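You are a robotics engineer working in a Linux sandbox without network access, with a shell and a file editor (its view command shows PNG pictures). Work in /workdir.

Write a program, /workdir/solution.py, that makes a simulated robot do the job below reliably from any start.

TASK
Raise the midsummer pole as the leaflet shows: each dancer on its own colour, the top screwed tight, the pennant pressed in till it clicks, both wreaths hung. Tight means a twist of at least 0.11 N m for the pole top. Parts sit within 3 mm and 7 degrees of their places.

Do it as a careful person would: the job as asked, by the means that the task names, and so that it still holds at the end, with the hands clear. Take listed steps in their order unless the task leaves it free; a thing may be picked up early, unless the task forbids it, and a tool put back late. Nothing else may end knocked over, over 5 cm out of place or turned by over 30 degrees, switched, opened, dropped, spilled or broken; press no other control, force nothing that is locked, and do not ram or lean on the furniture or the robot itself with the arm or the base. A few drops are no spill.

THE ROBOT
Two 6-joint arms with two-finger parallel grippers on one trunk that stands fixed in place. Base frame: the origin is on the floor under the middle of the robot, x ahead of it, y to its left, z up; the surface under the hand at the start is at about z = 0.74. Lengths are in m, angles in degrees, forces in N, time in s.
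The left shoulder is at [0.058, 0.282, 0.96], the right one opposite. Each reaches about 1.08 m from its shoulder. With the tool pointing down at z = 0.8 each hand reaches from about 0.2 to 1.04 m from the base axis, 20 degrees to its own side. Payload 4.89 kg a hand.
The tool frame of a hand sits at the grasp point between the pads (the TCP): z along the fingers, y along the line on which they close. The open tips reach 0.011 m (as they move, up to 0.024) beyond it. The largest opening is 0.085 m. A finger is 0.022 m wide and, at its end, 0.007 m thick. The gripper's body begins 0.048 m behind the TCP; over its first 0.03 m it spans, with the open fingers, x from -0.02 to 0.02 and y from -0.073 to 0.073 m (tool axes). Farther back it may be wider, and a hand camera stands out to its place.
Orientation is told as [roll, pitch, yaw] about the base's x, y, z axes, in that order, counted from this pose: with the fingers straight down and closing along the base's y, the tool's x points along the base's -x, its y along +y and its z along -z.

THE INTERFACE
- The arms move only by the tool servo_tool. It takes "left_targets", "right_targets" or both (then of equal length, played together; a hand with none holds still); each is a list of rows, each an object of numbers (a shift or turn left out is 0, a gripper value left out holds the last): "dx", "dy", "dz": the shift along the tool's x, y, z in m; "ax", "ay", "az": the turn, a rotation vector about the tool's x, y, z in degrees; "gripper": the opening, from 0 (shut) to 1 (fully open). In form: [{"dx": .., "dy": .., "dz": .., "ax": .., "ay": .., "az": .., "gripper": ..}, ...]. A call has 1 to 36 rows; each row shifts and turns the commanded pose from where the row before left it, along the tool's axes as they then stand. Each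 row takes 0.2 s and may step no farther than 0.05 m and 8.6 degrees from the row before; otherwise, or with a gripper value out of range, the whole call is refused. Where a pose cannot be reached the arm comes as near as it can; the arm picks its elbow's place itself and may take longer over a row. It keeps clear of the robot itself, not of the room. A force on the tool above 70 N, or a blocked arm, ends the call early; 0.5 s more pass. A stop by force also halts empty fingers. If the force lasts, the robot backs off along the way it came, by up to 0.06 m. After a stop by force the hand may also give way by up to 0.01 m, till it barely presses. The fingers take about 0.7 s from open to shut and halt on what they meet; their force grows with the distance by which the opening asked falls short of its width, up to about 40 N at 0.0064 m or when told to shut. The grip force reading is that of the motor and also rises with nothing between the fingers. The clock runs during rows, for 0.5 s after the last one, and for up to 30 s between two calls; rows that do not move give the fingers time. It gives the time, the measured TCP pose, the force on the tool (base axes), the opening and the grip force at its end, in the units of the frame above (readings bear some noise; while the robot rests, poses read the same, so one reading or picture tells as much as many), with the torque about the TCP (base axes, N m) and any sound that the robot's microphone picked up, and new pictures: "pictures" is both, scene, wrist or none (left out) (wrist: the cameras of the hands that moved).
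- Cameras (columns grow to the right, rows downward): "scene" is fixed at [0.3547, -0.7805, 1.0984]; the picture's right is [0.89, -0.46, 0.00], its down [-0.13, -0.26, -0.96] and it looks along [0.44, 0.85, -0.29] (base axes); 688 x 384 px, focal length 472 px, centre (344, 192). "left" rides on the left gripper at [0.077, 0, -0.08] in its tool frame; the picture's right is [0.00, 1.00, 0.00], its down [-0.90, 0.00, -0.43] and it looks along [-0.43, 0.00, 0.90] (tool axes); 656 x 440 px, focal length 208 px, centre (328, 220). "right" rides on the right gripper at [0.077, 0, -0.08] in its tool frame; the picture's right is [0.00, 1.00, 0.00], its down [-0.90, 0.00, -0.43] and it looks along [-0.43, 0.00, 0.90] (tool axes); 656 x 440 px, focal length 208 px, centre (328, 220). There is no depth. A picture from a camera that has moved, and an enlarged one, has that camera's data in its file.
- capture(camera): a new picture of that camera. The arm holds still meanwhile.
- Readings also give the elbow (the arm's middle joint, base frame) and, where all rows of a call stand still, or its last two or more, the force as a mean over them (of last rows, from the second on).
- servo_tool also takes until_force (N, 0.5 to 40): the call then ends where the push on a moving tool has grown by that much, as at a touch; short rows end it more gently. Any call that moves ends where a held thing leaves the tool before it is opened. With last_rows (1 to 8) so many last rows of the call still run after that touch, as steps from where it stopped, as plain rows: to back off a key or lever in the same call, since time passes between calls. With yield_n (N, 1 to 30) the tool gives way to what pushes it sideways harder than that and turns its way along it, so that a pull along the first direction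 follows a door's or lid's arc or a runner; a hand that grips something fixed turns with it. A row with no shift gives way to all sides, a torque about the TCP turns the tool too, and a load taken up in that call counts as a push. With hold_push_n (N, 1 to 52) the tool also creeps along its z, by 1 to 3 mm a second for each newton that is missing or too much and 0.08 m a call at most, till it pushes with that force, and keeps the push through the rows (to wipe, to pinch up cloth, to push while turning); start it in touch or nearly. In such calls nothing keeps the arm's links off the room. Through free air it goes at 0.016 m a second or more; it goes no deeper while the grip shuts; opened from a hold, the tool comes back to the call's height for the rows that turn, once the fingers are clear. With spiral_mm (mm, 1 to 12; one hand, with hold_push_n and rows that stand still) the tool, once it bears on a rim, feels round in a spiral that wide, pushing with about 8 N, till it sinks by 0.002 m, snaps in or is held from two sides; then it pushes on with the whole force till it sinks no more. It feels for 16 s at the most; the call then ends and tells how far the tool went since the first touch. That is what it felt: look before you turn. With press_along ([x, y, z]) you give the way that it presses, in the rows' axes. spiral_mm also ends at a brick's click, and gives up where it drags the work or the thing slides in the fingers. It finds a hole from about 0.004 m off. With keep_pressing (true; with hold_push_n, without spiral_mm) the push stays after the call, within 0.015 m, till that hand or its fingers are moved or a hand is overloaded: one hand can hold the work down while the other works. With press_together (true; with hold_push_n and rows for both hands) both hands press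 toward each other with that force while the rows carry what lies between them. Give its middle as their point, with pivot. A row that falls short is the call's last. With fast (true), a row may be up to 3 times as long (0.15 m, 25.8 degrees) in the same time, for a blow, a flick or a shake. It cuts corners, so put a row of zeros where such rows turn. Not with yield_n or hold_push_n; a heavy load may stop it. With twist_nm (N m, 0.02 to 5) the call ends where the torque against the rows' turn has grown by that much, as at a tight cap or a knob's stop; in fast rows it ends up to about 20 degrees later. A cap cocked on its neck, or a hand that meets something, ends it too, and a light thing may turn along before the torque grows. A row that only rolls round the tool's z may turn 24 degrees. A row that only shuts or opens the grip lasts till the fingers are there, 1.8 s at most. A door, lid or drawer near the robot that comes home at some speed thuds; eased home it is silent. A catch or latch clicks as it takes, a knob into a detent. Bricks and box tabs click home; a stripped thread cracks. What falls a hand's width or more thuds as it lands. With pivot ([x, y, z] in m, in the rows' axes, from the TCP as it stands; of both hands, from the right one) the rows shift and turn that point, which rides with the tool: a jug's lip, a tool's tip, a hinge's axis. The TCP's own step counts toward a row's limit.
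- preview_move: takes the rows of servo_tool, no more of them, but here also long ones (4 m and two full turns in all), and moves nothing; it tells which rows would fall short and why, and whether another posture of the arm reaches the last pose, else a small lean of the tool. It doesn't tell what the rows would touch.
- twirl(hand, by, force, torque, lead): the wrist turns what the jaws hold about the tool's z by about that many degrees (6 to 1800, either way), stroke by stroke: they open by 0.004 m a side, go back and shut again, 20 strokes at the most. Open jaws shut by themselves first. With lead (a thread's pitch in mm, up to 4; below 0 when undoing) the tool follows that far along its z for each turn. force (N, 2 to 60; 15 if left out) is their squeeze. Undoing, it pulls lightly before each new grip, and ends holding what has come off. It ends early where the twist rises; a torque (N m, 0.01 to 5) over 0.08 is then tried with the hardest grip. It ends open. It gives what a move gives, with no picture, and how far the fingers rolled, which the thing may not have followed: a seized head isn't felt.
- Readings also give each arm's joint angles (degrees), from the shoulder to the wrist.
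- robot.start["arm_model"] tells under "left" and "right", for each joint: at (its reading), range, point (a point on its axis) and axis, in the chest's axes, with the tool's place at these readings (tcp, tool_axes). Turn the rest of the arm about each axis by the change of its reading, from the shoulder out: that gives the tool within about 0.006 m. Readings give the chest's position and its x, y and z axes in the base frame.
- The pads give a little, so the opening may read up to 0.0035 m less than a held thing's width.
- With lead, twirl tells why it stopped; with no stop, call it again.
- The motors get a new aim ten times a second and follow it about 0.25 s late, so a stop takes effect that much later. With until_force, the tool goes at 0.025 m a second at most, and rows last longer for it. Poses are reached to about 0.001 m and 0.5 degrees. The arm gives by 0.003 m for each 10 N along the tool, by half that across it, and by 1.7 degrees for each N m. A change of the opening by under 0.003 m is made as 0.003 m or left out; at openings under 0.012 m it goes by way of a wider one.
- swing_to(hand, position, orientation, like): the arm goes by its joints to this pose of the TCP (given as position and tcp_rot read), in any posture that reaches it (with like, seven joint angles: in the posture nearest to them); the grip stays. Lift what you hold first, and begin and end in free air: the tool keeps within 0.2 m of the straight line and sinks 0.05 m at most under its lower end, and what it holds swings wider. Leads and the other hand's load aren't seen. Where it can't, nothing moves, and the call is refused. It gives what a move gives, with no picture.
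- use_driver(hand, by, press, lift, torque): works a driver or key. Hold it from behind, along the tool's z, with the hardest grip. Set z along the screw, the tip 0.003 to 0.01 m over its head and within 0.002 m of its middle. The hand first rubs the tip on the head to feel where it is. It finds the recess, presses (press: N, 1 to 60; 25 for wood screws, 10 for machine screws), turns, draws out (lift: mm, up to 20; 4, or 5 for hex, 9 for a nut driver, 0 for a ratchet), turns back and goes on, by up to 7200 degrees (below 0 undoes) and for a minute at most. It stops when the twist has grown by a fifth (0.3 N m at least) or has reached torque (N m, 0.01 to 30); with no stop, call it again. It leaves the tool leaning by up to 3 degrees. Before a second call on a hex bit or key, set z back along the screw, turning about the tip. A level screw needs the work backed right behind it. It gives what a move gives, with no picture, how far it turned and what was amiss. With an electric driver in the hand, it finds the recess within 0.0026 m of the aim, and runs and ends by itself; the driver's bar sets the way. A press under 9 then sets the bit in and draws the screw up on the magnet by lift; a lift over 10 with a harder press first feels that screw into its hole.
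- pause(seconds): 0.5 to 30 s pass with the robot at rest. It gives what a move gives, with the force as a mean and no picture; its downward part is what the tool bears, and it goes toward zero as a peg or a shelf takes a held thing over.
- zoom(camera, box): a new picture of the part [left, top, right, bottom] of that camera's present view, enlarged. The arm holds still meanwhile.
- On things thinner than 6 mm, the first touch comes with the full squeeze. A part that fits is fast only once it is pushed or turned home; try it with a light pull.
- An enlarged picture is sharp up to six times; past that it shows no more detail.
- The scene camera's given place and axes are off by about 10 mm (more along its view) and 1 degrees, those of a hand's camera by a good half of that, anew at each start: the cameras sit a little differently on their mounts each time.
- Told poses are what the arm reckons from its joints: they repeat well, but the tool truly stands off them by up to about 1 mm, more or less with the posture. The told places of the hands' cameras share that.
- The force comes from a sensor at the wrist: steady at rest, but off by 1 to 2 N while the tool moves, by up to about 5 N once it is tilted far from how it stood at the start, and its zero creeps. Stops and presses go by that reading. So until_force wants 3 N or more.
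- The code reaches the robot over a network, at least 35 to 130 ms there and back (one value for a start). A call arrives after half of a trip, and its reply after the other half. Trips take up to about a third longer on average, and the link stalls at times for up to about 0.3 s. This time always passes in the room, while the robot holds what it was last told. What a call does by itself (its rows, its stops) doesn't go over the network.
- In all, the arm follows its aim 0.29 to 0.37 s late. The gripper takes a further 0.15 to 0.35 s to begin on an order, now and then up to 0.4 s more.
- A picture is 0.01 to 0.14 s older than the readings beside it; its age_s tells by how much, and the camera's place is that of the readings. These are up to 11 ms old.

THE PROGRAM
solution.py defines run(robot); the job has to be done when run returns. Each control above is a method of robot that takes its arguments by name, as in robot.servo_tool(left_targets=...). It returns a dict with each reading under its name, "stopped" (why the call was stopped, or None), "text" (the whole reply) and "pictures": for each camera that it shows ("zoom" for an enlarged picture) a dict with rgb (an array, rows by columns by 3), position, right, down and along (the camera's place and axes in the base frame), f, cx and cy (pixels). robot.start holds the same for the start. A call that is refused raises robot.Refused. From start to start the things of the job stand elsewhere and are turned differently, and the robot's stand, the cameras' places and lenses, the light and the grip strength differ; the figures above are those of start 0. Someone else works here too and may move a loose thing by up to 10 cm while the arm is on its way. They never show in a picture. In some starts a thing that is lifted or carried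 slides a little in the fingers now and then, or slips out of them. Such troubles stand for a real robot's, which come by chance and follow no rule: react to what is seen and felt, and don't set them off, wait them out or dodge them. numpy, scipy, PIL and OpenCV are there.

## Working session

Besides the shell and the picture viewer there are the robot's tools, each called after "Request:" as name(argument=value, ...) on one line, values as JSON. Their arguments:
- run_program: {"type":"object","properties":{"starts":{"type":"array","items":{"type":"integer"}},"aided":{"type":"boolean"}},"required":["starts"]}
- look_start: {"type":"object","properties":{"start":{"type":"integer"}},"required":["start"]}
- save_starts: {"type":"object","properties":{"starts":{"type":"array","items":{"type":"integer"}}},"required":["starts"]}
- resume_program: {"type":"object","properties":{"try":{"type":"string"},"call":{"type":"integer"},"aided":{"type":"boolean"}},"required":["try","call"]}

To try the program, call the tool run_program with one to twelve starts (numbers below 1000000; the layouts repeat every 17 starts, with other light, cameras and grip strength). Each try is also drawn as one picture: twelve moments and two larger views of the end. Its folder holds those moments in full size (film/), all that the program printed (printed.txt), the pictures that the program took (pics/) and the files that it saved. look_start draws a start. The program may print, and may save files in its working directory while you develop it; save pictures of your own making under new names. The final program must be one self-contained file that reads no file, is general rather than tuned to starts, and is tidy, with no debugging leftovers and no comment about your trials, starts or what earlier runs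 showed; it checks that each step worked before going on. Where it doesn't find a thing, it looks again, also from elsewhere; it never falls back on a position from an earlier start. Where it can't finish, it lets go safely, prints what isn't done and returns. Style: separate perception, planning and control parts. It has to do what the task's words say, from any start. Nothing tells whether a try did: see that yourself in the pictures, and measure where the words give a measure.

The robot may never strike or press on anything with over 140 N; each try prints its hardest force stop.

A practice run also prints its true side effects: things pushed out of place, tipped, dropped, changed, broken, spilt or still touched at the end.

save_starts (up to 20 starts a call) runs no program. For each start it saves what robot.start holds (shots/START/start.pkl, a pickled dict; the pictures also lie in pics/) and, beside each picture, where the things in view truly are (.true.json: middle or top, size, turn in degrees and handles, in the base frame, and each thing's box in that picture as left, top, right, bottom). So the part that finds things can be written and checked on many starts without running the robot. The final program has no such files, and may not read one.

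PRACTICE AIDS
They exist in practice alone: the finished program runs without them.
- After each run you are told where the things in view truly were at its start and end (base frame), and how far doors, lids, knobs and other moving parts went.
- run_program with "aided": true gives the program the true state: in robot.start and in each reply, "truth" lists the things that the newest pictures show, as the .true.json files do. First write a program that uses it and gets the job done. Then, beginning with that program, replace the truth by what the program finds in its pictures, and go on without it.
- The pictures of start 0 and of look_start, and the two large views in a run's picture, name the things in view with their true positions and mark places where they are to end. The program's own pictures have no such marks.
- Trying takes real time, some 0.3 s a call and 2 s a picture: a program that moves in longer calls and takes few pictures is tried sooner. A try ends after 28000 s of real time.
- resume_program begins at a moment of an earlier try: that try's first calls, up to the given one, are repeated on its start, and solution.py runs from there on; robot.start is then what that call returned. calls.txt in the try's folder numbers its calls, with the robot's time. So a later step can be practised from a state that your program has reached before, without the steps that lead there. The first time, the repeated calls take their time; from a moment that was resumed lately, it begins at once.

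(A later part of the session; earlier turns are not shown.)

```bash
cd /workdir; cat src/g_job*
```

```text
# =============================================================================
# THE JOB
# =============================================================================
TABLE_BOX = (138, 15, 518, 270)     # the part of a hand's picture that shows the table from an outlook
OUTLOOKS = [("right", 0.70, -0.33, 0), ("right", 0.70, -0.07, 0), ("left", 0.70, 0.19, 0), ("left", 0.70, 0.47, 0)]
FURTHER_OUTLOOKS = [("right", 0.80, -0.45, 50), ("right", 0.78, 0.08, -50), ("left", 0.78, 0.0, 50),
                    ("left", 0.82, 0.30, 0), ("left", 0.80, 0.62, -50)]
SEEN = 0.6                          # the least merit of a fit that is trusted
PLAIN = 0.65                        # the share of a part's outline that a close look finds, if it lies as believed
SAG = 0.013                         # room under a carried part, in case it slides in the fingers
LEAD, TWIST = 0.00125, 0.18         # the thread's lead, and the twist to which the top is tightened (N m)
# Offsets, in steps of its play, for a part that will not go in: along the line of sight, and across it.
RETRIES = [(0, 0), (-1, 0), (1, 0), (0, 0), (0, 1), (0, -1), (-2, 0), (2, 0), (-1, 1), (1, -1), (1, 1), (-1, -1)]
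LAST_TOUCHES = {**{name: f"turning the {name} outward" for name in DANCERS},
                "top": "tightening the top", "pennant": "pressing the pennant home"}
MOST_STEPS, MOST_MISHAPS = 120, 15


class Job:
    """Sees, plans and acts, step by step, and checks each step."""

    def __init__(self, robot):
        readings = dict(robot.start)
        self.robot = robot
        self.hands = {side: Hand(robot, side, readings) for side in SIDES}
        self.eyes = {side: Eye(robot, self.hands[side]) for side in SIDES}
        self.scene = Scene()
        self.site = None            # where the foot is to stand
        self.attempt = None         # the grip that is being tried
        self.origin = None          # the grip by which the held part was taken, and the pose from which
        self.surveyed = False
        self.inspected = {}         # the pose at which each part was last inspected

    # ----- getting about

    def travel(self, hand, goal, scene=None):
        """Takes a hand to a pose through free air, once the other one is out of the way."""
        scene = scene or self.scene
        other = self.hands[other_side(hand.side)]
        for mover, there in ((other, scene.stays[other.side]), (hand, goal)):
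            if gap(mover.aim, there)[0] > 0.01 or mover is hand:
                load = None
                if mover.holds:
                    load = apply(mover.held, PARTS[mover.holds].model.cloud[::3])
                    load = np.vstack([load] + [load[::2] - SAG * tool[2, :3] for tool in (mover.aim, there)])
                legs = scene.room(mover.side).route(mover.aim, there, mover.opening, load)
                if legs is None:
                    raise Mishap(f"the {mover.side} arm finds no free way")
                mover.follow(legs)

    # ----- looking

    def survey(self, outlooks):
        """Pictures of the table from above: enlarged ones, and whole ones."""
        near, wide = [], []
        for side, x, y, yaw in outlooks:
            tool = outlook(self.scene, side, x, y, yaw)
            if tool is not None:
                self.travel(self.hands[side], tool)
                near.append(self.eyes[side].view(TABLE_BOX))
                wide.append(self.eyes[side].view())
        return near, wide

    def calibrate(self, side):
        """Works out a camera's mount by looking at the foot from all sides, well above all that is not yet known."""
        hand, eye, scene = self.hands[side], self.eyes[side], self.scene
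        aloft, sightings = scene.copy(), []
        aloft.table += 0.215
        for tool in calibration_poses(aloft, side):
            self.travel(hand, tool, aloft)
            view = eye.view_of("foot", scene.frames["foot"], 0.03)
            found = find(screened([view], scene, "foot"), scene, "foot", around(scene.frames["foot"][:3, 3], 0.09))
            found = found and fit_part([view], "foot", found.frame, (0.015, 0.015, 0.015, 2, 2, 2), COARSE)
            if found and found.support > 0.4:
                sightings.append((view.tool, inverse(view.camera) @ found.frame))
        height_spread = 0.0002 if self.eyes[other_side(side)].calibrated else 0.003
        solved = calibrate(side, sightings, scene.frames["foot"], height_spread)
        if solved is None:
            raise Mishap("the pictures of the foot do not agree")
        eye.mount, hand.errors, scene.frames["foot"] = solved
        eye.calibrated, hand.aim = True, corrected(side, hand.aim, hand.errors)
        scene.table = scene.frames["foot"][2, 3]

    def take_stock(self):
        """Looks over the table, and finds each thing that is not where it was believed to be."""
        scene = self.scene
        near, wide = self.survey(OUTLOOKS)
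        if not all(eye.calibrated for eye in self.eyes.values()):
            scene.frames.clear()
            if self.seek(["leaflet", "foot"], near, wide).count("foot"):
                self.seek(["foot"], *self.survey(FURTHER_OUTLOOKS))
            for side in SIDES:
                if "foot" in scene.frames and not self.eyes[side].calibrated:
                    self.calibrate(side)
                    for view in (view for view in near + wide if view.side == side):
                        view.camera = corrected(side, view.tool, self.hands[side].errors) @ self.eyes[side].mount
            scene.frames.clear()
        else:
            self.forget_moved(near)
        if set(self.seek(SEARCH_ORDER, near, wide)) - set(FIXTURES):
            self.surveyed = True
            more_near, more_wide = self.survey(FURTHER_OUTLOOKS)
            for name in self.seek(SEARCH_ORDER, near + more_near, wide + more_wide):
                if name == "foot" or name in ORDER and not self.inspect(name, scene.frames["foot"][:3, 3], 0.11):
                    raise Mishap(f"the {name} is nowhere to be seen")
        self.surveyed = True

    def inspect(self, name, place, distance):
        """Looks from near by, and from several sides, for a part within that distance of a place.

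        Notes just how it lies, and tells whether it was found."""
        scene, views = self.scene, []
        side, tools = close_viewpoints(scene, place)
        for tool in tools:
            self.travel(self.hands[side], tool)
            views.append(self.eyes[side].view_round([place], distance))
        scene.forget(name)
        found = find_anyhow(screened(views, scene), scene, name, around(place, distance))
        if merit_of(found) > 1.1:
            scene.frames[name] = self.inspected[name] = found.frame
        return name in scene.frames

    def make_sure(self, name):
        """Inspects a part whose pose is in doubt."""
        model = PARTS[name].model
        place = apply(self.scene.frames[name], model.centre)
        if not self.inspect(name, place, model.radius + 0.035):
            self.scene.mirages.append((name, place))
            raise Mishap(f"the {name} is not where it seemed to be")

    def forget_moved(self, views):
        """Gives up the places of loose parts that are gone from them, and of fitted ones that are seen elsewhere."""
        scene = self.scene
        if "foot" in scene.frames:
            found = find(screened(views, scene, "foot", *scene.fitted), scene, "foot",
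                         around(scene.frames["foot"][:3, 3], 0.2))
            if found:
                scene.move_foot(found.frame)
        for name in ORDER:
            if name in scene.frames and looks_gone(views, scene, name):
                if name not in scene.fitted or merit_of(find_anywhere(views, scene, name, True)) > 1.2:
                    scene.forget(name)

    def seek(self, names, near, wide):
        """Finds those of the things whose places are not known; gives the names of those still missing."""
        scene = self.scene
        for name in names:
            if name not in scene.frames:
                found = find_anywhere(wide if name == "leaflet" else near, scene, name, fallen=self.surveyed)
                if found:
                    scene.frames[name] = found.frame
                    scene.vague = scene.vague | {name} if self.surveyed and name in ORDER else scene.vague
            if name == "foot" and name in scene.frames:
                self.note_seated([other for other in ORDER if other in names], near)
        left, right = WREATHS
        if left in scene.frames and right in scene.frames and not {left, right} & set(scene.fitted):
            scene.frames[right], scene.frames[left] = sorted((scene.frames[left], scene.frames[right]),
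                                                             key=lambda frame: frame[1, 3])
        return [name for name in names if name not in scene.frames]

    def note_seated(self, names, views):
        scene = self.scene
        for name in names:
            found = name not in scene.frames and scene.has_seat(name) and find_seated(views, scene, name)
            if found:
                scene.note_in_seat(name, found.frame)

    def look_at(self, hand, name, spread, frame=None):
        """A close look at a thing that is not in the hand. Gives its Fit, or None if it isn't there."""
        frame = self.scene.frames[name] if frame is None else frame
        view = self.eyes[hand.side].view_of(name, frame)
        spread = KEYED if name == "pole" and frame[2, 2] > 0.9 else spread
        found = fit_nearby(screened([view], self.scene, name), name, frame, spread)
        found.facing = facing_of(view, found.frame) if name in DANCERS else None
        return found if merit_of(found) > SEEN else None

    def look_again(self, hand, name):
        """Notes just where a loose part lies; tells False if that has to be gone into further."""
        scene, found = self.scene, self.look_at(hand, name, ON_LEVEL)
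        if found is None:
            scene.forget(name)
            raise Mishap(f"the {name} is not where it was")
        scene.frames[name] = PARTS[name].squared(found.frame)
        if found.support < PLAIN and not scene.in_rack(name) and not scene.near_seat(name, found.frame):
            if name not in self.inspected or gap(self.inspected[name], found.frame)[0] > 0.006:
                scene.vague = scene.vague | {name}
        return name not in scene.vague

    def look_at_foot(self, hand):
        """Notes how the foot has shifted, if it is in sight."""
        frame = self.scene.frames["foot"]
        views = screened([self.eyes[hand.side].view_of("foot", frame)], self.scene, "foot")
        found = fit_part(views, "foot", frame, ON_LEVEL, COARSE)
        if merit_of(found) > 1.2:
            self.scene.move_foot(found.frame)
        elif hand.aim[2, 2] < -0.7 and resemblance(views, PARTS["foot"].model, frame) < 0.75:
            raise Mishap("the foot is not where it was")

    def look_at_parent(self, hand, name):
        """Notes how the part stands on which this one belongs."""
        parent = PARTS[name].parent
        if parent == "foot":
            return self.look_at_foot(hand)
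        found = self.look_at(hand, parent, SHAKEN if name in WREATHS else IN_SEAT)
        if name in WREATHS and not (found and found.proof > 0.5):
            raise Mishap("the crossbar is not where it was")
        if found:
            self.scene.frames[parent] = found.frame

    def look_at_face(self, hand, name, rolls):
        """Looks down on a fitted dancer at one roll of the wrist after another; gives its heading, or None."""
        for roll in sorted(set(rolls), key=lambda roll: abs(roll - hand.roll)):
            hand.roll_by(roll - hand.roll, 20)
            found = self.look_at(hand, name, IN_SEAT)
            if found is None:
                raise Mishap(f"the {name} is not in its place")
            self.scene.frames[name] = PARTS[name].squared(pose(found.frame[:3, 3]))
            if found.facing is not None:
                return found.facing
        return None

    def crossbar_shift(self, hand, way):
        """How much farther along that way the crossbar is seen than before; inf if it isn't seen."""
        found = self.look_at(hand, "crossbar", SHAKEN)
        return (found.frame - self.scene.frames["crossbar"])[:3, 3] @ way if found and found.proof > 0.45 else np.inf

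    def look_in_hand(self, hand, grip):
        """Notes how the held part sits in the fingers."""
        frame = hand.tool @ hand.held
        view = self.eyes[hand.side].view_of(hand.holds, frame)
        found = pose_in_hand(view, hand.holds, frame, grip.point)
        if found.support > 0.4:
            hand.held = inverse(view.tool) @ found.frame

    # ----- taking and putting

    def grasp(self, hand, name, carry):
        """Shuts the fingers on a thing. Tells False, having touched nothing, if it needs a new plan."""
        scene, grip = self.scene, carry.grip
        planned, back, wide = scene.frames[name], stand_off(name, grip), grip.width + carry.spare
        self.attempt = attempt_of(name, hand.side, grip)
        self.travel(hand, backed(planned @ grip.tool, back))
        hand.open(wide)
        if name == "foot" or name in scene.fitted:
            self.look_at_foot(hand)
        if name in scene.fitted:
            found = self.look_at(hand, name, IN_SEAT)
            scene.frames[name] = found.frame if found else scene.frames[name]
        elif name != "foot" and not self.look_again(hand, name):
            return False
        if gap(scene.frames[name], planned)[0] > 0.006 or gap(scene.frames[name], planned)[1] > 8:
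            return False
        tool = scene.frames[name] @ grip.tool
        hand.move(backed(tool, back))
        self.reach_in(hand, tool, back, wide)
        if name == "pennant" and planned[2, 2] < 0.5:
            hand.feel(-0.006 * Z, 3, 0.001)     # so thin a mast is only caught with the tips right on the ground
        hand.shut()
        if abs(hand.opening - grip.width) > 0.004:
            raise Mishap(f"the fingers missed the {name}")
        return True

    def reach_in(self, hand, tool, back, wide):
        """Feels the open fingers forward to the pose."""
        hand.way_out = wide, back
        if hand.feel(back * tool[:3, 2], 5):
            short = gap(hand.tool, tool)[0]
            if short > 0.003:
                hand.way_out = wide, back - short
                raise Mishap("the fingers met something on their way")
            hand.move(backed(hand.aim, 0.001), 0.25)

    def lift(self, hand, name, grip):
        frame = self.scene.frames[name]
        hand.holds, hand.held, self.origin = name, inverse(hand.tool) @ frame, (grip, frame)
        hand.way_out = grip.width + 0.008, stand_off(name, grip)
        self.scene.forget(name)
        if hand.feel(lift_for(name) * Z, 12):
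            hand.rest()
            raise Mishap(f"the {name} is stuck")

    def feel_in(self, hand, tool, way, entry, spiral=True):
        """Feels the held part along the way till it bears, with the tool at that pose; tells whether it got there."""
< truncated lines 286-375 >
...elf.grasp(hand, "pole" if "pole" in scene.fitted else "foot", carry):
            start = scene.frames["foot"]
            tool = inverse(start) @ shifted(hand.aim, 0.0005 * Z)
            hand.follow([[between(start, carry.goal, share) @ tool for share in np.linspace(0, 1, 9)]], 0.3)
            scene.move_foot(carry.goal)
            hand.let_go()
            self.look_at_foot(hand)

    def seating(self, hand, planned):
        """The tool's pose, near the planned one, at which the held part sits in its place; and the way in."""
        (seats, way), any_spin = self.scene.seats(hand.holds), hand.holds == "pennant" and planned[2, 2] > -0.5
        return PARTS[hand.holds].nearest(planned @ hand.held, seats[0], any_spin) @ inverse(hand.held), way

    def insert(self, hand, grip, planned):
        """Brings the held part before its place, lines it up by sight, and feels it in."""
        name, taken = hand.holds, hand.held
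        entry, stiff = PARTS[name].entry, PARTS[name].stiff
        tool, way = self.seating(hand, planned)
        self.travel(hand, shifted(tool, -hover_for(name) * way))
        self.look_in_hand(hand, grip)
        self.look_at_foot(hand)
        tool, way = self.seating(hand, planned)
        if gap(tool, planned)[0] > 0.025 or gap(tool, planned)[1] > 15:
            if putting_cost(self.scene.room(hand.side, PARTS[name].parent), name, tool, way,
                            grip._replace(tool=np.eye(4)), hover_for(name)) == np.inf:
                raise Mishap(f"the {name} cannot be put in as it is held")
        if name == "crossbar":
            aside = -np.sign(tool[0, 1]) * 0.028 * tool[:3, 1]
            hand.move(shifted(tool, aside - (entry + 0.014) * way))
            self.look_at_parent(hand, name)
        for count, offset in enumerate(RETRIES):
            hand.move(shifted(self.seating(hand, planned)[0], -(entry + 0.014) * way))
            if count % 4 == 3:
                hand.held = taken
            self.look_in_hand(hand, grip)
            if name != "crossbar":
                self.look_at_parent(hand, name)
            tool, way = self.seating(hand, planned)
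            sight = (tool @ hand.held)[:3, 3] + EYE * Z * (name in WREATHS) - (tool @ CAMERA)[:3, 3]
            tool = shifted(tool, axes_from(way, sight)[:, [1, 0]] @ offset * PARTS[name].play - stiff * way)
            spiral = name != "pennant" and (name != "top" or count % 4 == 3)
            if (self.slip_on(hand, tool, way, entry) if name in WREATHS
                    else self.feel_in(hand, tool, way, entry - stiff, spiral)):
                return
        hand.move(shifted(tool, -hover_for(name) * way), 0.25)
        raise Mishap(f"the {name} does not go in")

    def fit_in(self, name, carry):
        """Takes a part to its place, and checks that it sits there."""
        hand, part, grip, scene = self.hands[carry.side], PARTS[name], carry.grip, self.scene
        if not self.grasp(hand, name, carry):
            return
        self.lift(hand, name, grip)
        self.insert(hand, grip, carry.goal @ grip.tool)
        frame = hand.tool @ hand.held
        hand.let_go()
        if part.parent == "foot":
            self.look_at_foot(hand)
        seat = part.nearest(frame, scene.seats(name)[0][0], name == "pennant")
        seat = shifted(seat, (part.stiff - 0.003 * (name in WREATHS)) * Z)
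        found = self.look_at(hand, name, ANYHOW if name in WREATHS else IN_SEAT, seat)
        if found is None:
            raise Mishap(f"the {name} is not in its place")
        scene.frames[name] = part.squared(found.frame)
        if gap(found.frame, seat)[0] < 0.006:
            scene.note_in_seat(name, found.frame)

    # ----- the last touches

    def turn_dancer(self, name):
        """Turns a fitted dancer on its peg till it looks outward."""
        scene = self.scene
        handy = min(SIDES, key=lambda side: gap(self.hands[side].aim, scene.frames[name])[0])
        turning = best_turning(scene, name, handy)
        if not (turning and self.face_outward(name, *turning)):
            print(f"The {name} may not look outward.")
        scene.finished.add(name)

    def face_outward(self, name, side, low, high):
        """Looks and turns by turns, with the wrist's roll between low and high; tells whether it succeeded."""
        scene, hand, grip = self.scene, self.hands[side], TURN_GRIP
        back, wide = stand_off(name, grip), grip.width + 0.008
        over = backed(scene.frames[name] @ grip.tool, back)
        outward = heading(scene.frames[name][:3, 3] - scene.frames["foot"][:3, 3])
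        front = heading(rolled(side, over, 0)[:3, 0]) - outward
        rolls = [np.clip(wrap(front + aside), low, high) for aside in (0, 120, -120)]
        self.travel(hand, rolled(side, over, min(rolls, key=lambda roll: abs(roll - hand.roll))))
        for _ in range(4):
            facing = self.look_at_face(hand, name, rolls)
            if facing is None or abs(wrap(facing - outward)) < 3.5:
                return facing is not None
            angle = np.clip(wrap(facing - outward), low - high, high - low)
            first = np.clip(rolls[0] - angle, max(low, low - angle), min(high, high - angle))
            hand.open(wide)
            hand.roll_by(first - hand.roll, 20)
            tool = rolled(side, scene.frames[name] @ grip.tool, first)
            hand.move(backed(tool, back))
            self.reach_in(hand, tool, back, wide)
            hand.shut()
            hand.roll_by(angle, 12)
            hand.let_go()
        return False

    def press_home(self, hand):
        """Pushes down, harder step by step, till there is a click or the push is firm; tells whether it clicked."""
        start, unloaded = hand.aim, hand.read("wrist_force")[2]
        for depth in np.arange(0.002, 0.021, 0.002):
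            hand.play([shifted(start, -depth * Z)] * 2)
            if hand.heard("snap", "click"):
                return True
            if hand.read("wrist_force")[2] - unloaded > 34:
                break
        return False

    def press_pennant(self):
        """Presses the pennant home with the shut fingers."""
        scene = self.scene
        knob = apply(scene.frames["pennant"], (0, 0, PENNANT_HEIGHT))
        side, tool = best_press(scene, knob + (tip_reach(0) + 0.02) * Z)
        hand = self.hands[side]
        self.travel(hand, shifted(tool, 0.03 * Z))
        found = self.look_at(hand, "top", IN_SEAT)
        if found is None:
            raise Mishap("the top is not on the pole")
        hand.shut()
        seat = pose(apply(found.frame, (0, 0, TOP_HEIGHT - SOCKET)), scene.frames["pennant"][:3, :3])
        home = pose(seat[:3, 3] + (PENNANT_HEIGHT + tip_reach(0)) * Z, tool[:3, :3])
        hand.trim(shifted(home, 0.012 * Z))
        hand.way_out = 0.0, 0.045
        if not hand.feel(-0.016 * Z, 4, 0.002):
            scene.forget("pennant")
            raise Mishap("the pennant is not in the top")
        pressed = self.press_home(hand) or hand.tool[2, 3] - home[2, 3] < 0.002
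        hand.let_go()
        if not pressed or self.look_at(hand, "pennant", IN_SEAT, seat) is None:
            raise Mishap("the pennant does not go home")
        scene.frames["pennant"] = seat
        scene.finished.add("pennant")

    def nip_up(self, hand, axis, idle):
        """Turns the top on in small steps; tells whether it has then been twisted tight."""
        twists = []
        while len(twists) < 8 and hand.roll < 165:
            hand.roll_by(5, 2.5)
            twists.append(hand.read("moment") @ axis - idle)
            if len(twists) > 1 and min(twists[-2:]) > TWIST:
                return True
        return len(twists) > 5 and np.mean(twists[-4:]) > 0.75 * TWIST

    def screw_down(self, hand, place, axis, wide):
        """Turns the top, stroke by stroke, till it is tight. If that comes too soon, it is eased back once."""
        angle, eased_back = 0.0, False
        for _ in range(9):
            idle, first = hand.read("moment") @ axis, hand.roll
            hand.shut()
            if abs(hand.opening - SCREW_GRIP.width) > 0.004:
                raise Mishap("the fingers missed the top")
            seated = hand.roll_by(150 - hand.roll, 10, hold_push_n=3, twist_nm=0.06)
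            tight = seated and self.nip_up(hand, axis, idle)
            if tight and angle < 300 and not eased_back:
                hand.roll_by(-160 - hand.roll, 10)
                tight, eased_back = False, True
            angle += hand.roll - first
            hand.open(wide)
            if tight:
                return
            hand.roll_by(-160 - hand.roll, 22)
            hand.trim(pose(place - min(THREAD_START, LEAD * angle / 360) * axis, axes_from(-axis, hand.aim[:3, 1])))
        raise Mishap("the top does not get tight")

    def tighten(self):
        """Screws the top down with one hand while the other holds the pole."""
        scene = self.scene
        hold = best_screwing(scene)
        if hold is None:
            raise Mishap("the hands cannot reach the pole and its top")
        holder, hand = self.hands[hold.side], self.hands[other_side(hold.side)]
        if not self.grasp(holder, "pole", hold):
            return
        scene.stays[holder.side] = holder.aim
        back, wide = stand_off("top", SCREW_GRIP), SCREW_GRIP.width + 0.008
        self.travel(hand, rolled(hand.side, backed(scene.frames["top"] @ SCREW_GRIP.tool, back), -160))
        hand.open(wide)
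        found = self.look_at(hand, "top", IN_SEAT)
        if found is None:
            raise Mishap("the top is not on the pole")
        place, axis = apply(found.frame, SCREW_GRIP.tool[:3, 3]), scene.frames["pole"][:3, 2]
        tool = pose(place, axes_from(-axis, hand.aim[:3, 1]))
        hand.trim(backed(tool, back))
        self.reach_in(hand, tool, back, wide)
        self.screw_down(hand, place, axis, wide)
        hand.let_go()
        holder.let_go()
        scene.stays[hand.side] = hand.aim
        self.travel(holder, parked(holder.side))
        scene.stays = {side: parked(side) for side in SIDES}
        self.look_at_foot(hand)
        self.look_at_parent(hand, "left wreath")
        found = self.look_at(hand, "top", IN_SEAT, shifted(scene.frames["top"], -THREAD_START * axis))
        if found is None:
            raise Mishap("the top is not on the pole")
        scene.frames["top"] = PARTS["top"].squared(found.frame)
        scene.finished.add("top")

    # ----- the order of things

    def bring_foot(self):
        """Does one thing toward having the foot where both hands reach it; tells False if nothing is left to do."""
        scene = self.scene
        if self.site is not None:
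            distance, angle = gap(scene.frames["foot"], self.site)
            if distance < 0.015 and angle < 10:
                return False
        site, blockers = plan_site(scene)
        if blockers and self.free_up(blockers[0], site[:3, 3]):
            return True
        carry = site is not None and not blockers and best_slide(scene, site)
        self.site = site if carry else scene.frames["foot"]
        if carry:
            self.slide_foot(carry)
        return True

    def advance(self):
        """Does the next step of the leaflet, or what must be done to make it possible."""
        scene = self.scene
        if scene.vague:
            return self.make_sure(min(scene.vague))
        if self.bring_foot():
            return
        for name in LAST_TOUCHES:
            if name in scene.fitted and name not in scene.finished:
                return (self.turn_dancer(name) if name in DANCERS
                        else self.tighten() if name == "top" else self.press_pennant())
        waiting = [name for name in ORDER if name not in scene.fitted]
        dancers = [name for name in waiting if name in DANCERS]
        early = dancers or ([name for name in waiting if name != "pennant"] if waiting[0] == "pole" else waiting[:1])
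        carries = {name: carry_home(scene, name, limit=7) for name in early}
        for name in early:
            aside = not carries[name] and carry_aside(scene, name)
            if aside:
                return self.set_aside(name, aside)
        options = [(carries.get(name) or carry_home(scene, name, limit=16), name) for name in dancers or waiting[:1]]
        carry, name = min(options, key=lambda option: option[0].cost if option[0] else np.inf)
        if carry:
            self.fit_in(name, carry)
        elif not self.free_up(name):
            raise Mishap(f"no hand can bring the {name} to its place")

    def left_to_do(self):
        return (["fitting the " + name for name in ORDER if name not in self.scene.fitted]
                + [work for name, work in LAST_TOUCHES.items() if name not in self.scene.finished])

    def empty_hands(self):
        """Puts back what is held, and takes the fingers off everything."""
        scene = self.scene
        for hand in sorted(self.hands.values(), key=lambda hand: hand.aim[2, 2]):
            if hand.holds and self.origin:
                (grip, frame), self.origin = self.origin, None
                self.set_down(hand, grip, frame)
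            if hand.holds:
                self.travel(hand, free_release(scene, hand.side, hand.holds, hand.aim, hand.held))
                hand.feel(-0.04 * Z, 3)
            if hand.way_out:
                hand.let_go()
        for side, hand in self.hands.items():
            if gap(scene.stays[side], parked(side))[0] > 0.01:
                scene.stays[other_side(side)] = self.hands[other_side(side)].aim
                self.travel(hand, parked(side))
                break
        scene.stays = {side: parked(side) for side in SIDES}

    def carry_out(self):
        """Works through the leaflet. After a mishap, and at the end, it looks everything over anew."""
        mishaps, in_doubt, just_looked = 0, True, False
        for _ in range(MOST_STEPS):
            try:
                if mishaps >= MOST_MISHAPS or just_looked and not self.left_to_do():
                    self.empty_hands()
                    self.travel(self.hands["left"], parked("left"))
                    break
                just_looked = in_doubt or not self.left_to_do()
                if just_looked:
                    self.empty_hands()
                    self.take_stock()
                    in_doubt = False
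                else:
                    self.advance()
            except (Mishap, self.robot.Refused) as mishap:
                print("Mishap:", mishap)
                self.scene.failures.append(self.attempt)
                mishaps, in_doubt, just_looked, self.attempt = mishaps + 1 + 2 * just_looked, True, False, None
                if mishaps > MOST_MISHAPS + 8:
                    break
        print("Not done: " + ", ".join(self.left_to_do()) if self.left_to_do() else "The pole stands.")


def run(robot):
    Job(robot).carry_out()
```

```bash
cd /workdir; sed -n 280,380p src/g_job.py
```

```text
        if hand.feel(lift_for(name) * Z, 12):
            hand.rest()
            raise Mishap(f"the {name} is stuck")

    def feel_in(self, hand, tool, way, entry, spiral=True):
        """Feels the held part along the way till it bears, with the tool at that pose; tells whether it got there."""
        def short():
            return (tool[:3, 3] - hand.tool[:3, 3]) @ way

        hand.trim(shifted(tool, -(entry + 0.003) * way))
        bears = hand.feel((entry + 0.008) * way, 4, 0.002)
        for angle in (4, -8, 12, -16, 8) if hand.holds in ("pole", "crossbar") else ():
            if short() > 0.003:
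                hand.waggle(way, (hand.tool @ hand.held)[:3, 3], angle)
        if short() > 0.003 and spiral:
            hand.spiral(way)
        if bears and short() <= 0.003:
            return True
        hand.move(shifted(hand.aim, -(entry + 0.014 - short()) * way), 0.25)
        return False

    def slip_on(self, hand, tool, way, entry):
        """Slips an eyelet over its pin, in two stages; tells whether it went on.

        The pole gives way to less force than can be felt, so it is watched."""
        hand.trim(shifted(tool, -(entry + 0.003) * way))
        short = entry + 0.003
        for left in (entry - 0.008, 0.0):
            stopped = hand.feel((short - left) * way, 4, 0.002)
            hand.rest()
            shift = np.inf if stopped else self.crossbar_shift(hand, way)
            if shift > 0.002:
                hand.move(shifted(tool, -(entry + 0.014) * way), 0.15)
                return False
            short = (tool - hand.tool)[:3, 3] @ way + shift
        hand.move(shifted(hand.aim, short * way - 0.003 * Z), 0.25)
        return True

    def set_down(self, hand, grip, goal):
        """Puts the held part on the table, or into the rack."""
        name, planned = hand.holds, goal @ grip.tool
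        part, racked = PARTS[name], name in ("pole", "pennant") and goal[2, 2] > 0.9
        self.travel(hand, shifted(planned, (0.025 + 0.019 * racked) * Z))
        self.look_in_hand(hand, grip)
        goal = part.nearest(planned @ hand.held, goal)
        if racked:
            if not self.feel_in(hand, goal @ inverse(hand.held), -Z, 0.019):
                raise Mishap(f"the {name} does not go back")
        else:
            hand.move(shifted(goal @ inverse(hand.held), 0.008 * Z))
            hand.feel(-0.014 * Z, 3, 0.002)
        hand.let_go()
        found = self.look_at(hand, name, ON_LEVEL, goal)
        if found is None:
            raise Mishap(f"the {name} did not stay where it was put")
        self.scene.frames[name] = part.squared(found.frame)

    def set_aside(self, name, carry):
        """Moves a part to a handier place on the table."""
        hand = self.hands[carry.side]
        if self.grasp(hand, name, carry):
            self.lift(hand, name, carry.grip)
            self.set_down(hand, carry.grip, carry.goal)

    def drag(self, name, drag):
        """Drags a part into the open, with the shut finger tips pressed on it."""
        scene = self.scene
        hand, planned = self.hands[drag.side], scene.frames[name]
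        scene.failures += [("drag", name), (name, drag.shift.tobytes())]
        self.travel(hand, backed(drag.tool, 0.05))
        hand.open(0.04)
        if self.look_again(hand, name) and gap(scene.frames[name], planned)[0] < 0.008:
            tool = shifted(drag.tool, apply(scene.frames[name], PARTS[name].touch) - apply(planned, PARTS[name].touch))
            hand.shut()
            hand.way_out = 0.0, 0.05
            hand.move(backed(tool, 0.012))
            hand.feel(0.025 * tool[:3, 2], 3, 0.002)
            hand.wipe(drag.shift)
            hand.let_go()
            scene.forget(name)
            self.take_stock()

    def free_up(self, name, site=None):
        """Carries or drags an awkward part to a better place, or off the foot's site; tells False if it can't."""
        carry = carry_aside(self.scene, name, site, twice=site is None)
        drag = None if carry else best_drag(self.scene, name, site)
        if carry:
            self.set_aside(name, carry)
        elif drag:
            self.drag(name, drag)
        return bool(carry or drag)

    def slide_foot(self, carry):
        """Drags the foot to its site."""
        hand, scene = self.hands[carry.side], self.scene
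        if self.grasp(hand, "pole" if "pole" in scene.fitted else "foot", carry):
            start = scene.frames["foot"]
            tool = inverse(start) @ shifted(hand.aim, 0.0005 * Z)
            hand.follow([[between(start, carry.goal, share) @ tool for share in np.linspace(0, 1, 9)]], 0.3)
            scene.move_foot(carry.goal)
            hand.let_go()
```

```bash
cd /workdir; sed -n 1,300p src/e_plan.py
```

```text
# =============================================================================
# PLANNING: what the arms reach, where they pass freely, how each part is carried
# =============================================================================
LINK_RADII = np.array([0.06, 0.067, 0.058, 0.05])        # with a margin
CORNERS = np.array(list(itertools.product((0, 1), repeat=3)))
OPEN = 0.085
ROOMY, TIGHT = 0.009, 0.0008                            # clearance on the way, and at the work itself

Carry = namedtuple("Carry", "cost side grip goal spare")    # spare: how much wider than the part the fingers open
Drag = namedtuple("Drag", "cost side tool shift")


def hand_boxes(width):
    """The half of the hand on the tool's +y side, as (low corner, high corner) of boxes."""
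    half, tip = width / 2, tip_reach(width)
    return np.array([
        [(-0.011, half, tip - 0.037), (0.011, half + 0.007, tip)],
        [(-0.011, half, tip - 0.037), (0.011, half + 0.0135, tip - 0.005)],
        [(-0.018, half, tip - 0.050), (0.018, half + 0.024, tip - 0.030)],
        [(-0.020, half, -0.062), (0.020, half + 0.034, tip - 0.038)],
        [(-0.021, 0, -0.100), (0.021, 0.076, -0.052)],
        [(-0.040, 0, -0.150), (0.040, 0.042, -0.075)],
        [(0.030, 0, -0.128), (0.101, 0.026, -0.079)],
        [(-0.059, 0, -0.124), (0.0, 0.021, -0.082)]])


def box_points(boxes):
    """The corners of each box of the hand, and of its mirror image."""
    points = (boxes[:, :1] + CORNERS * (boxes[:, 1:] - boxes[:, :1])).reshape(-1, 3)
    return np.vstack([points, points * (1, -1, 1)])


def parked(side):
    return pose((0.55, 0.42 * SIDES[side], 1.12), tool_axes(0, 10))


class Scene:
    """Where the things are believed to be."""

    def __init__(self):
        self.frames = {}
        self.fitted = []            # the parts that sit in their places
        self.finished = set()       # those of them that have had their last touch: turned, tightened or pressed
        self.failures = []          # the grips that have been tried in vain
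        self.vague = set()          # the loose parts that want a close look from several sides
        self.mirages = []           # (name, place) where such a look has shown nothing
        self.stays = {side: parked(side) for side in SIDES}     # where each hand is while the other works
        self.table, self.edge = 0.74, 0.6
        self.rooms = {}

    def forget(self, name):
        """Gives up the place of a thing, and of all that sits on it."""
        self.frames.pop(name, None)
        self.vague = self.vague - {name}
        self.fitted, self.finished = [other for other in self.fitted if other != name], self.finished - {name}
        for other in self.fitted:
            if PARTS[other].parent == name:
                self.forget(other)

    def in_rack(self, name):
        return name in ("pole", "pennant") and self.frames[name][2, 2] > 0.9 and not self.near_seat(name, self.frames[name])

    def has_seat(self, name):
        return PARTS[name].parent in ["foot"] + self.fitted

    def near_seat(self, name, frame):
        return self.has_seat(name) and gap(frame, self.seats(name)[0][0])[0] < 0.025 and frame[2, 2] > 0.9

    def note_in_seat(self, name, frame):
        """Notes a part that stands in its place. It counts as fitted, unless it is a pennant that points amiss."""
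        self.frames[name] = PARTS[name].squared(frame)
        if name != "pennant" or abs(wrap(heading(frame[:3, 0]) - heading(self.seats(name)[0][0][:3, 0]))) < 4.5:
            self.fitted.append(name)

    def ground_of(self, name, frame):
        """The part on which this one stands at that pose, if that is about its place; else its own name."""
        return PARTS[name].parent if self.near_seat(name, frame) else name

    def others(self, *names):
        return [(PARTS[name].model, frame) for name, frame in self.frames.items() if name not in names]

    def room(self, side, *left_out):
        """The free space for that arm; it is worked out anew only when something has changed."""
        frames = [frame for _, frame in self.others(*left_out)] + [self.stays[other_side(side)]]
        key = side, self.table, np.round(frames, 4).tobytes()
        if key not in self.rooms:
            if len(self.rooms) > 40:
                self.rooms.clear()
            self.rooms[key] = Room(self, side, left_out)
        return self.rooms[key]

    def seats(self, name):
        """The poses in which a part sits in its place, and the direction in which it goes there."""
        part = PARTS[name]
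        parent = self.frames[part.parent]
        if name == "pennant":
            parent = pose(parent[:3, 3], axes_from(parent[:3, 2], self.frames["foot"][:3, 1]))
        if name in WREATHS and parent[1, 0] * SIDES[name.split()[0]] < 0:
            parent = parent @ pose(rot=turn(Z, 180))
        return [parent @ part.seat @ twin for twin in part.twins], -parent[:3, 0 if name in WREATHS else 2]

    def copy(self):
        scene = Scene()
        vars(scene).update(vars(self), frames=dict(self.frames), fitted=list(self.fitted), stays=dict(self.stays))
        return scene

    def before(self, name):
        """The scene as it will be when it is this part's turn."""
        scene = self.copy()
        for earlier in ORDER[:ORDER.index(name)] * (name not in DANCERS):
            if earlier not in scene.fitted:
                scene.frames[earlier] = scene.seats(earlier)[0][0]
                scene.fitted.append(earlier)
        return scene

    def move_foot(self, frame):
        """Puts the foot there, with all that sits on it."""
        change, self.frames["foot"] = frame @ inverse(self.frames["foot"]), frame
        for name in self.fitted:
            self.frames[name] = change @ self.frames[name]


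class Room:
    """The free space for one arm, with some things left out of account."""

    def __init__(self, scene, side, left_out):
        self.side, self.table, self.edge = side, scene.table, scene.edge
        clouds = [(apply(frame, model.cloud), model.grain) for model, frame in scene.others(*left_out)]
        tool = scene.stays[other_side(side)]
        clouds.append((apply(tool, box_points(hand_boxes(0.02))), 0.012))
        joints = joints_for(other_side(side), tool)
        if joints is not None:
            clouds += [(np.linspace(*ends, 8), 0.05) for ends in arm_at(other_side(side), joints)[1]]
        self.tree = cKDTree(np.vstack([points for points, _ in clouds]))
        self.points = np.ascontiguousarray(self.tree.data.T, np.float32)
        self.radii = np.concatenate([np.full(len(points), radius, np.float32) for points, radius in clouds])
        self.costs = {}

    def ball_gap(self, middles, radius):
        distances, nearest = self.tree.query(middles, distance_upper_bound=np.max(radius) + 0.06)
        return (distances - radius - self.radii[nearest % len(self.radii)]).min()

    def gaps(self, joints, width, load=None):
        """How far arm, hand and load (points in the tool's frame) stay from the things, and from the table."""
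        tool, links = arm_at(self.side, joints)
        boxes = hand_boxes(width)
        local = np.float32(tool[:3, :3].T) @ (self.points - np.float32(tool[:3, 3:]))
        local[1] = np.abs(local[1])
        near = np.flatnonzero((local[1] < 0.095) & (np.abs(local[0] - 0.02) < 0.1) & (np.abs(local[2] + 0.06) < 0.11))
        local, (low, high) = local[:, None, near], np.float32(boxes.transpose(1, 2, 0)[..., None])
        outside = np.maximum(np.maximum(low - local, local - high), 0) ** 2
        things = (np.sqrt((outside[0] + outside[1] + outside[2]).min(axis=0)) - self.radii[near]).min(initial=0.02)
        balls = np.vstack([np.linspace(*links[0], 11)[3:10], *np.linspace(links[1:, 0], links[1:, 1], 5)])
        radii = np.r_[np.full(7, LINK_RADII[0]), np.tile(LINK_RADII[1:], 5)]
        things = min(things, self.ball_gap(balls, radii))
        over = np.maximum([self.edge - balls[:, 0], balls[:, 2] - self.table], 0)
        table = min((np.hypot(*over) - radii).min(), apply(tool, box_points(boxes))[:, 2].min() - self.table)
        if load is not None:
            load = apply(tool, load)
            things, table = min(things, self.ball_gap(load, 0.002)), min(table, load[:, 2].min() - self.table)
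        return things, table

    def cost(self, tool, width):
        """How unwelcome a pose is for work: inf if it is out of reach or touches something."""
        if tool[2, 2] > 0.2 or tool[2, 3] < self.table:
            return np.inf
        key = (np.round(tool[:3], 4) + 0.0).tobytes(), width
        if key not in self.costs:
            joints = joints_for(self.side, tool)
            things, table = (0, 0) if joints is None else self.gaps(joints, width)
            self.costs[key] = np.inf
            if min(things, table) > TIGHT:
                slack = np.minimum(joints - JOINT_RANGES[:, 0], JOINT_RANGES[:, 1] - joints)
                self.costs[key] = (4 * max(0, 1 - things / 0.012) ** 2 + 2 * (np.maximum(0, 1 - slack / 18) ** 2).sum()
                                   + abs(joints[5]) / 300)
        return self.costs[key]

    def cost_along(self, tool, shift, width):
        """The worst cost on a straight move from that pose."""
        worst = 0.0
        for share in (0, 1, 0.3, 0.6):
            worst = max(worst, self.cost(shifted(tool, share * shift), width)) if worst < np.inf else worst
        return worst

    def reachable(self, tool):
        """Joint angles for the pose, drawn toward the shoulder as far as need be."""
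        inward = unit((shoulder(self.side) - tool[:3, 3]) * (1, 1, 0))
        options = (joints_for(self.side, shifted(tool, pull * inward)) for pull in np.arange(0, 0.3, 0.02))
        return next((joints for joints in options if joints is not None), None)

    def leg(self, start, end, width, load, margin):
        """Closely spaced joint angles that take the TCP about straight from start to end; None if that isn't free."""
        knots = [start, end]
        for _ in range(2):
            for index in range(len(knots) - 1, 0, -1):
                middle = (knots[index - 1] + knots[index]) / 2
                places = [arm_at(self.side, joints)[0][:3, 3] for joints in knots[index - 1:index + 1]]
                better = joints_for(self.side, pose(np.mean(places, axis=0), arm_at(self.side, middle)[0][:3, :3]))
                knots.insert(index, middle if better is None or np.abs(better - middle).max() > 30 else better)
                if min(self.gaps(knots[index], width, load)) < margin:
                    return None
        moved, turning = gap(arm_at(self.side, start)[0], arm_at(self.side, end)[0])
        count = int(max(moved + 0.002 * turning, 0.002 * abs(end[5] - start[5])) / 0.045) + 1
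        way = [a + (b - a) * step / count for a, b in zip(knots, knots[1:]) for step in range(1, count + 1)]
        return way if all(min(self.gaps(joints, width, load)) > margin for joints in way) else None

    def route(self, start, goal, width, load=None, floor=0.08):
        """A low, free way between two poses, as a few legs, each a list of poses; None if there is none."""
        ends = self.reachable(start), joints_for(self.side, goal)
        if ends[0] is None or ends[1] is None:
            return None
        margins = [min(ROOMY, min(self.gaps(joints, width, load)) - MM) for joints in ends]
        margin = max(min(margins), 0.004)

        @functools.lru_cache(None)
        def way_out(end, height, step):
            tool = (start, goal)[end]
            via = self.reachable(shifted(tool, np.r_[step, max(height - tool[2, 3], 0)]))
            return None if via is None else self.leg(ends[end], via, width, load, margins[end])

        def effort(option):
            nearest = min(start[0, 3] + option[1][0], goal[0, 3] + option[2][0])
            off_table = load is not None and nearest < self.edge + 0.05
            return option[0] + norm(option[1]) + norm(option[2]) + 0.3 * off_table

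        def ways_across(first, last):
            """Straight over; or first, while turning, to a corner that lies beside the last pose."""
            yield [self.leg(first, last, width, load, margin)]
            here, there = (arm_at(self.side, joints)[0] for joints in (first, last))
            corner = self.reachable(shifted(there, 0.9 * (here[1, 3] - there[1, 3]) * Y))
            final = None if corner is None else self.leg(corner, last, width, load, margin)
            yield [final and self.leg(first, corner, width, load, margin), final]

        low, high = sorted(tool[2, 3] + max(0, floor - self.gaps(joints, width, load)[1])
                           for tool, joints in zip((start, goal), ends))
        heights = [low, (low + high) / 2] + [high + rise for rise in (0, 0.02, 0.045, 0.08, 0.12, 0.17, 0.23, 0.3)]
        steps = [(0, 0), (-0.04, 0), (-0.16, 0)] + [tuple(0.07 * level(angle)[:2]) for angle in range(0, 360, 45)]
        for height, first, last in sorted(itertools.product(heights, steps, steps), key=effort):
            out, back = way_out(0, height, first), way_out(1, height, last)
            for across in ways_across(out[-1], back[-1]) if out and back else ():
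                if all(across):
                    return [[arm_at(self.side, joints)[0] for joints in leg]
                            for leg in (out, *across, back[-2::-1] + [ends[1]])]
        return None


def stand_off(name, grip):
    """How far the hand must draw back for its fingers to be well clear of the part."""
    behind = tip_reach(grip.width) - apply(inverse(grip.tool), PARTS[name].model.points)[:, 2]
    return float(np.clip(behind.max() + 0.014, 0.05, 0.085))


def lift_for(name):
    return PARTS[name].entry + 0.016 if name in ("pole", "pennant", "crossbar") else 0.03


def hover_for(name):
    """How far before its seat a part first halts: over the heads of the dancers, if it goes on the foot."""
    part = PARTS[name]
    return 0.086 - part.seat[2, 3] if part.parent == "foot" else part.entry + 0.025


def attempt_of(name, side, grip):
    return name, side, grip.tool.tobytes()


def taking_cost(room, name, frame, grip, lift=0.0):
    """The cost of taking a part by that grip, and the spare opening with which to come."""
    tool = frame @ grip.tool
    cost = room.cost_along(tool, lift * Z, grip.width)
    if cost == np.inf:
        return cost, 0.0
    back = -stand_off(name, grip) * tool[:3, 2]
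    return min((max(cost, room.cost_along(tool, back, min(grip.width + spare, OPEN))) + extra, spare)
               for spare, extra in ((0.016, 0), (0.008, 0.7)))


def putting_cost(room, name, goal, way, grip, hover):
    tool = goal @ grip.tool
    cost = room.cost_along(tool, -hover * way, grip.width)
    if cost == np.inf:
        return cost
    return max(cost, room.cost_along(tool, -stand_off(name, grip) * tool[:3, 2], min(grip.width + 0.008, OPEN)))


def best_carry(scene, name, frame, goals, limit, way=None):
    """The best way to take a part from frame, in a single grip, to one of the goals.

    Given the way into them, they are its seats; else they are on the table."""
    part, seated, best = PARTS[name], way is not None, None
    grips, spare_grips = part.grips_for(frame)
    grips, hover, way = (grips, hover_for(name), way) if seated else (grips + spare_grips, 0.025, -Z)
    for side in SIDES:
        taking = scene.room(side, name, scene.ground_of(name, frame))
        putting = scene.room(side, name, part.parent if seated else name)
        across = max(0.0, -2.0 * SIDES[side] * (frame[1, 3] + goals[0][1, 3]))
        for grip in sorted(grips, key=lambda grip: grip.cost):
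            if grip.cost + across >= limit:
```

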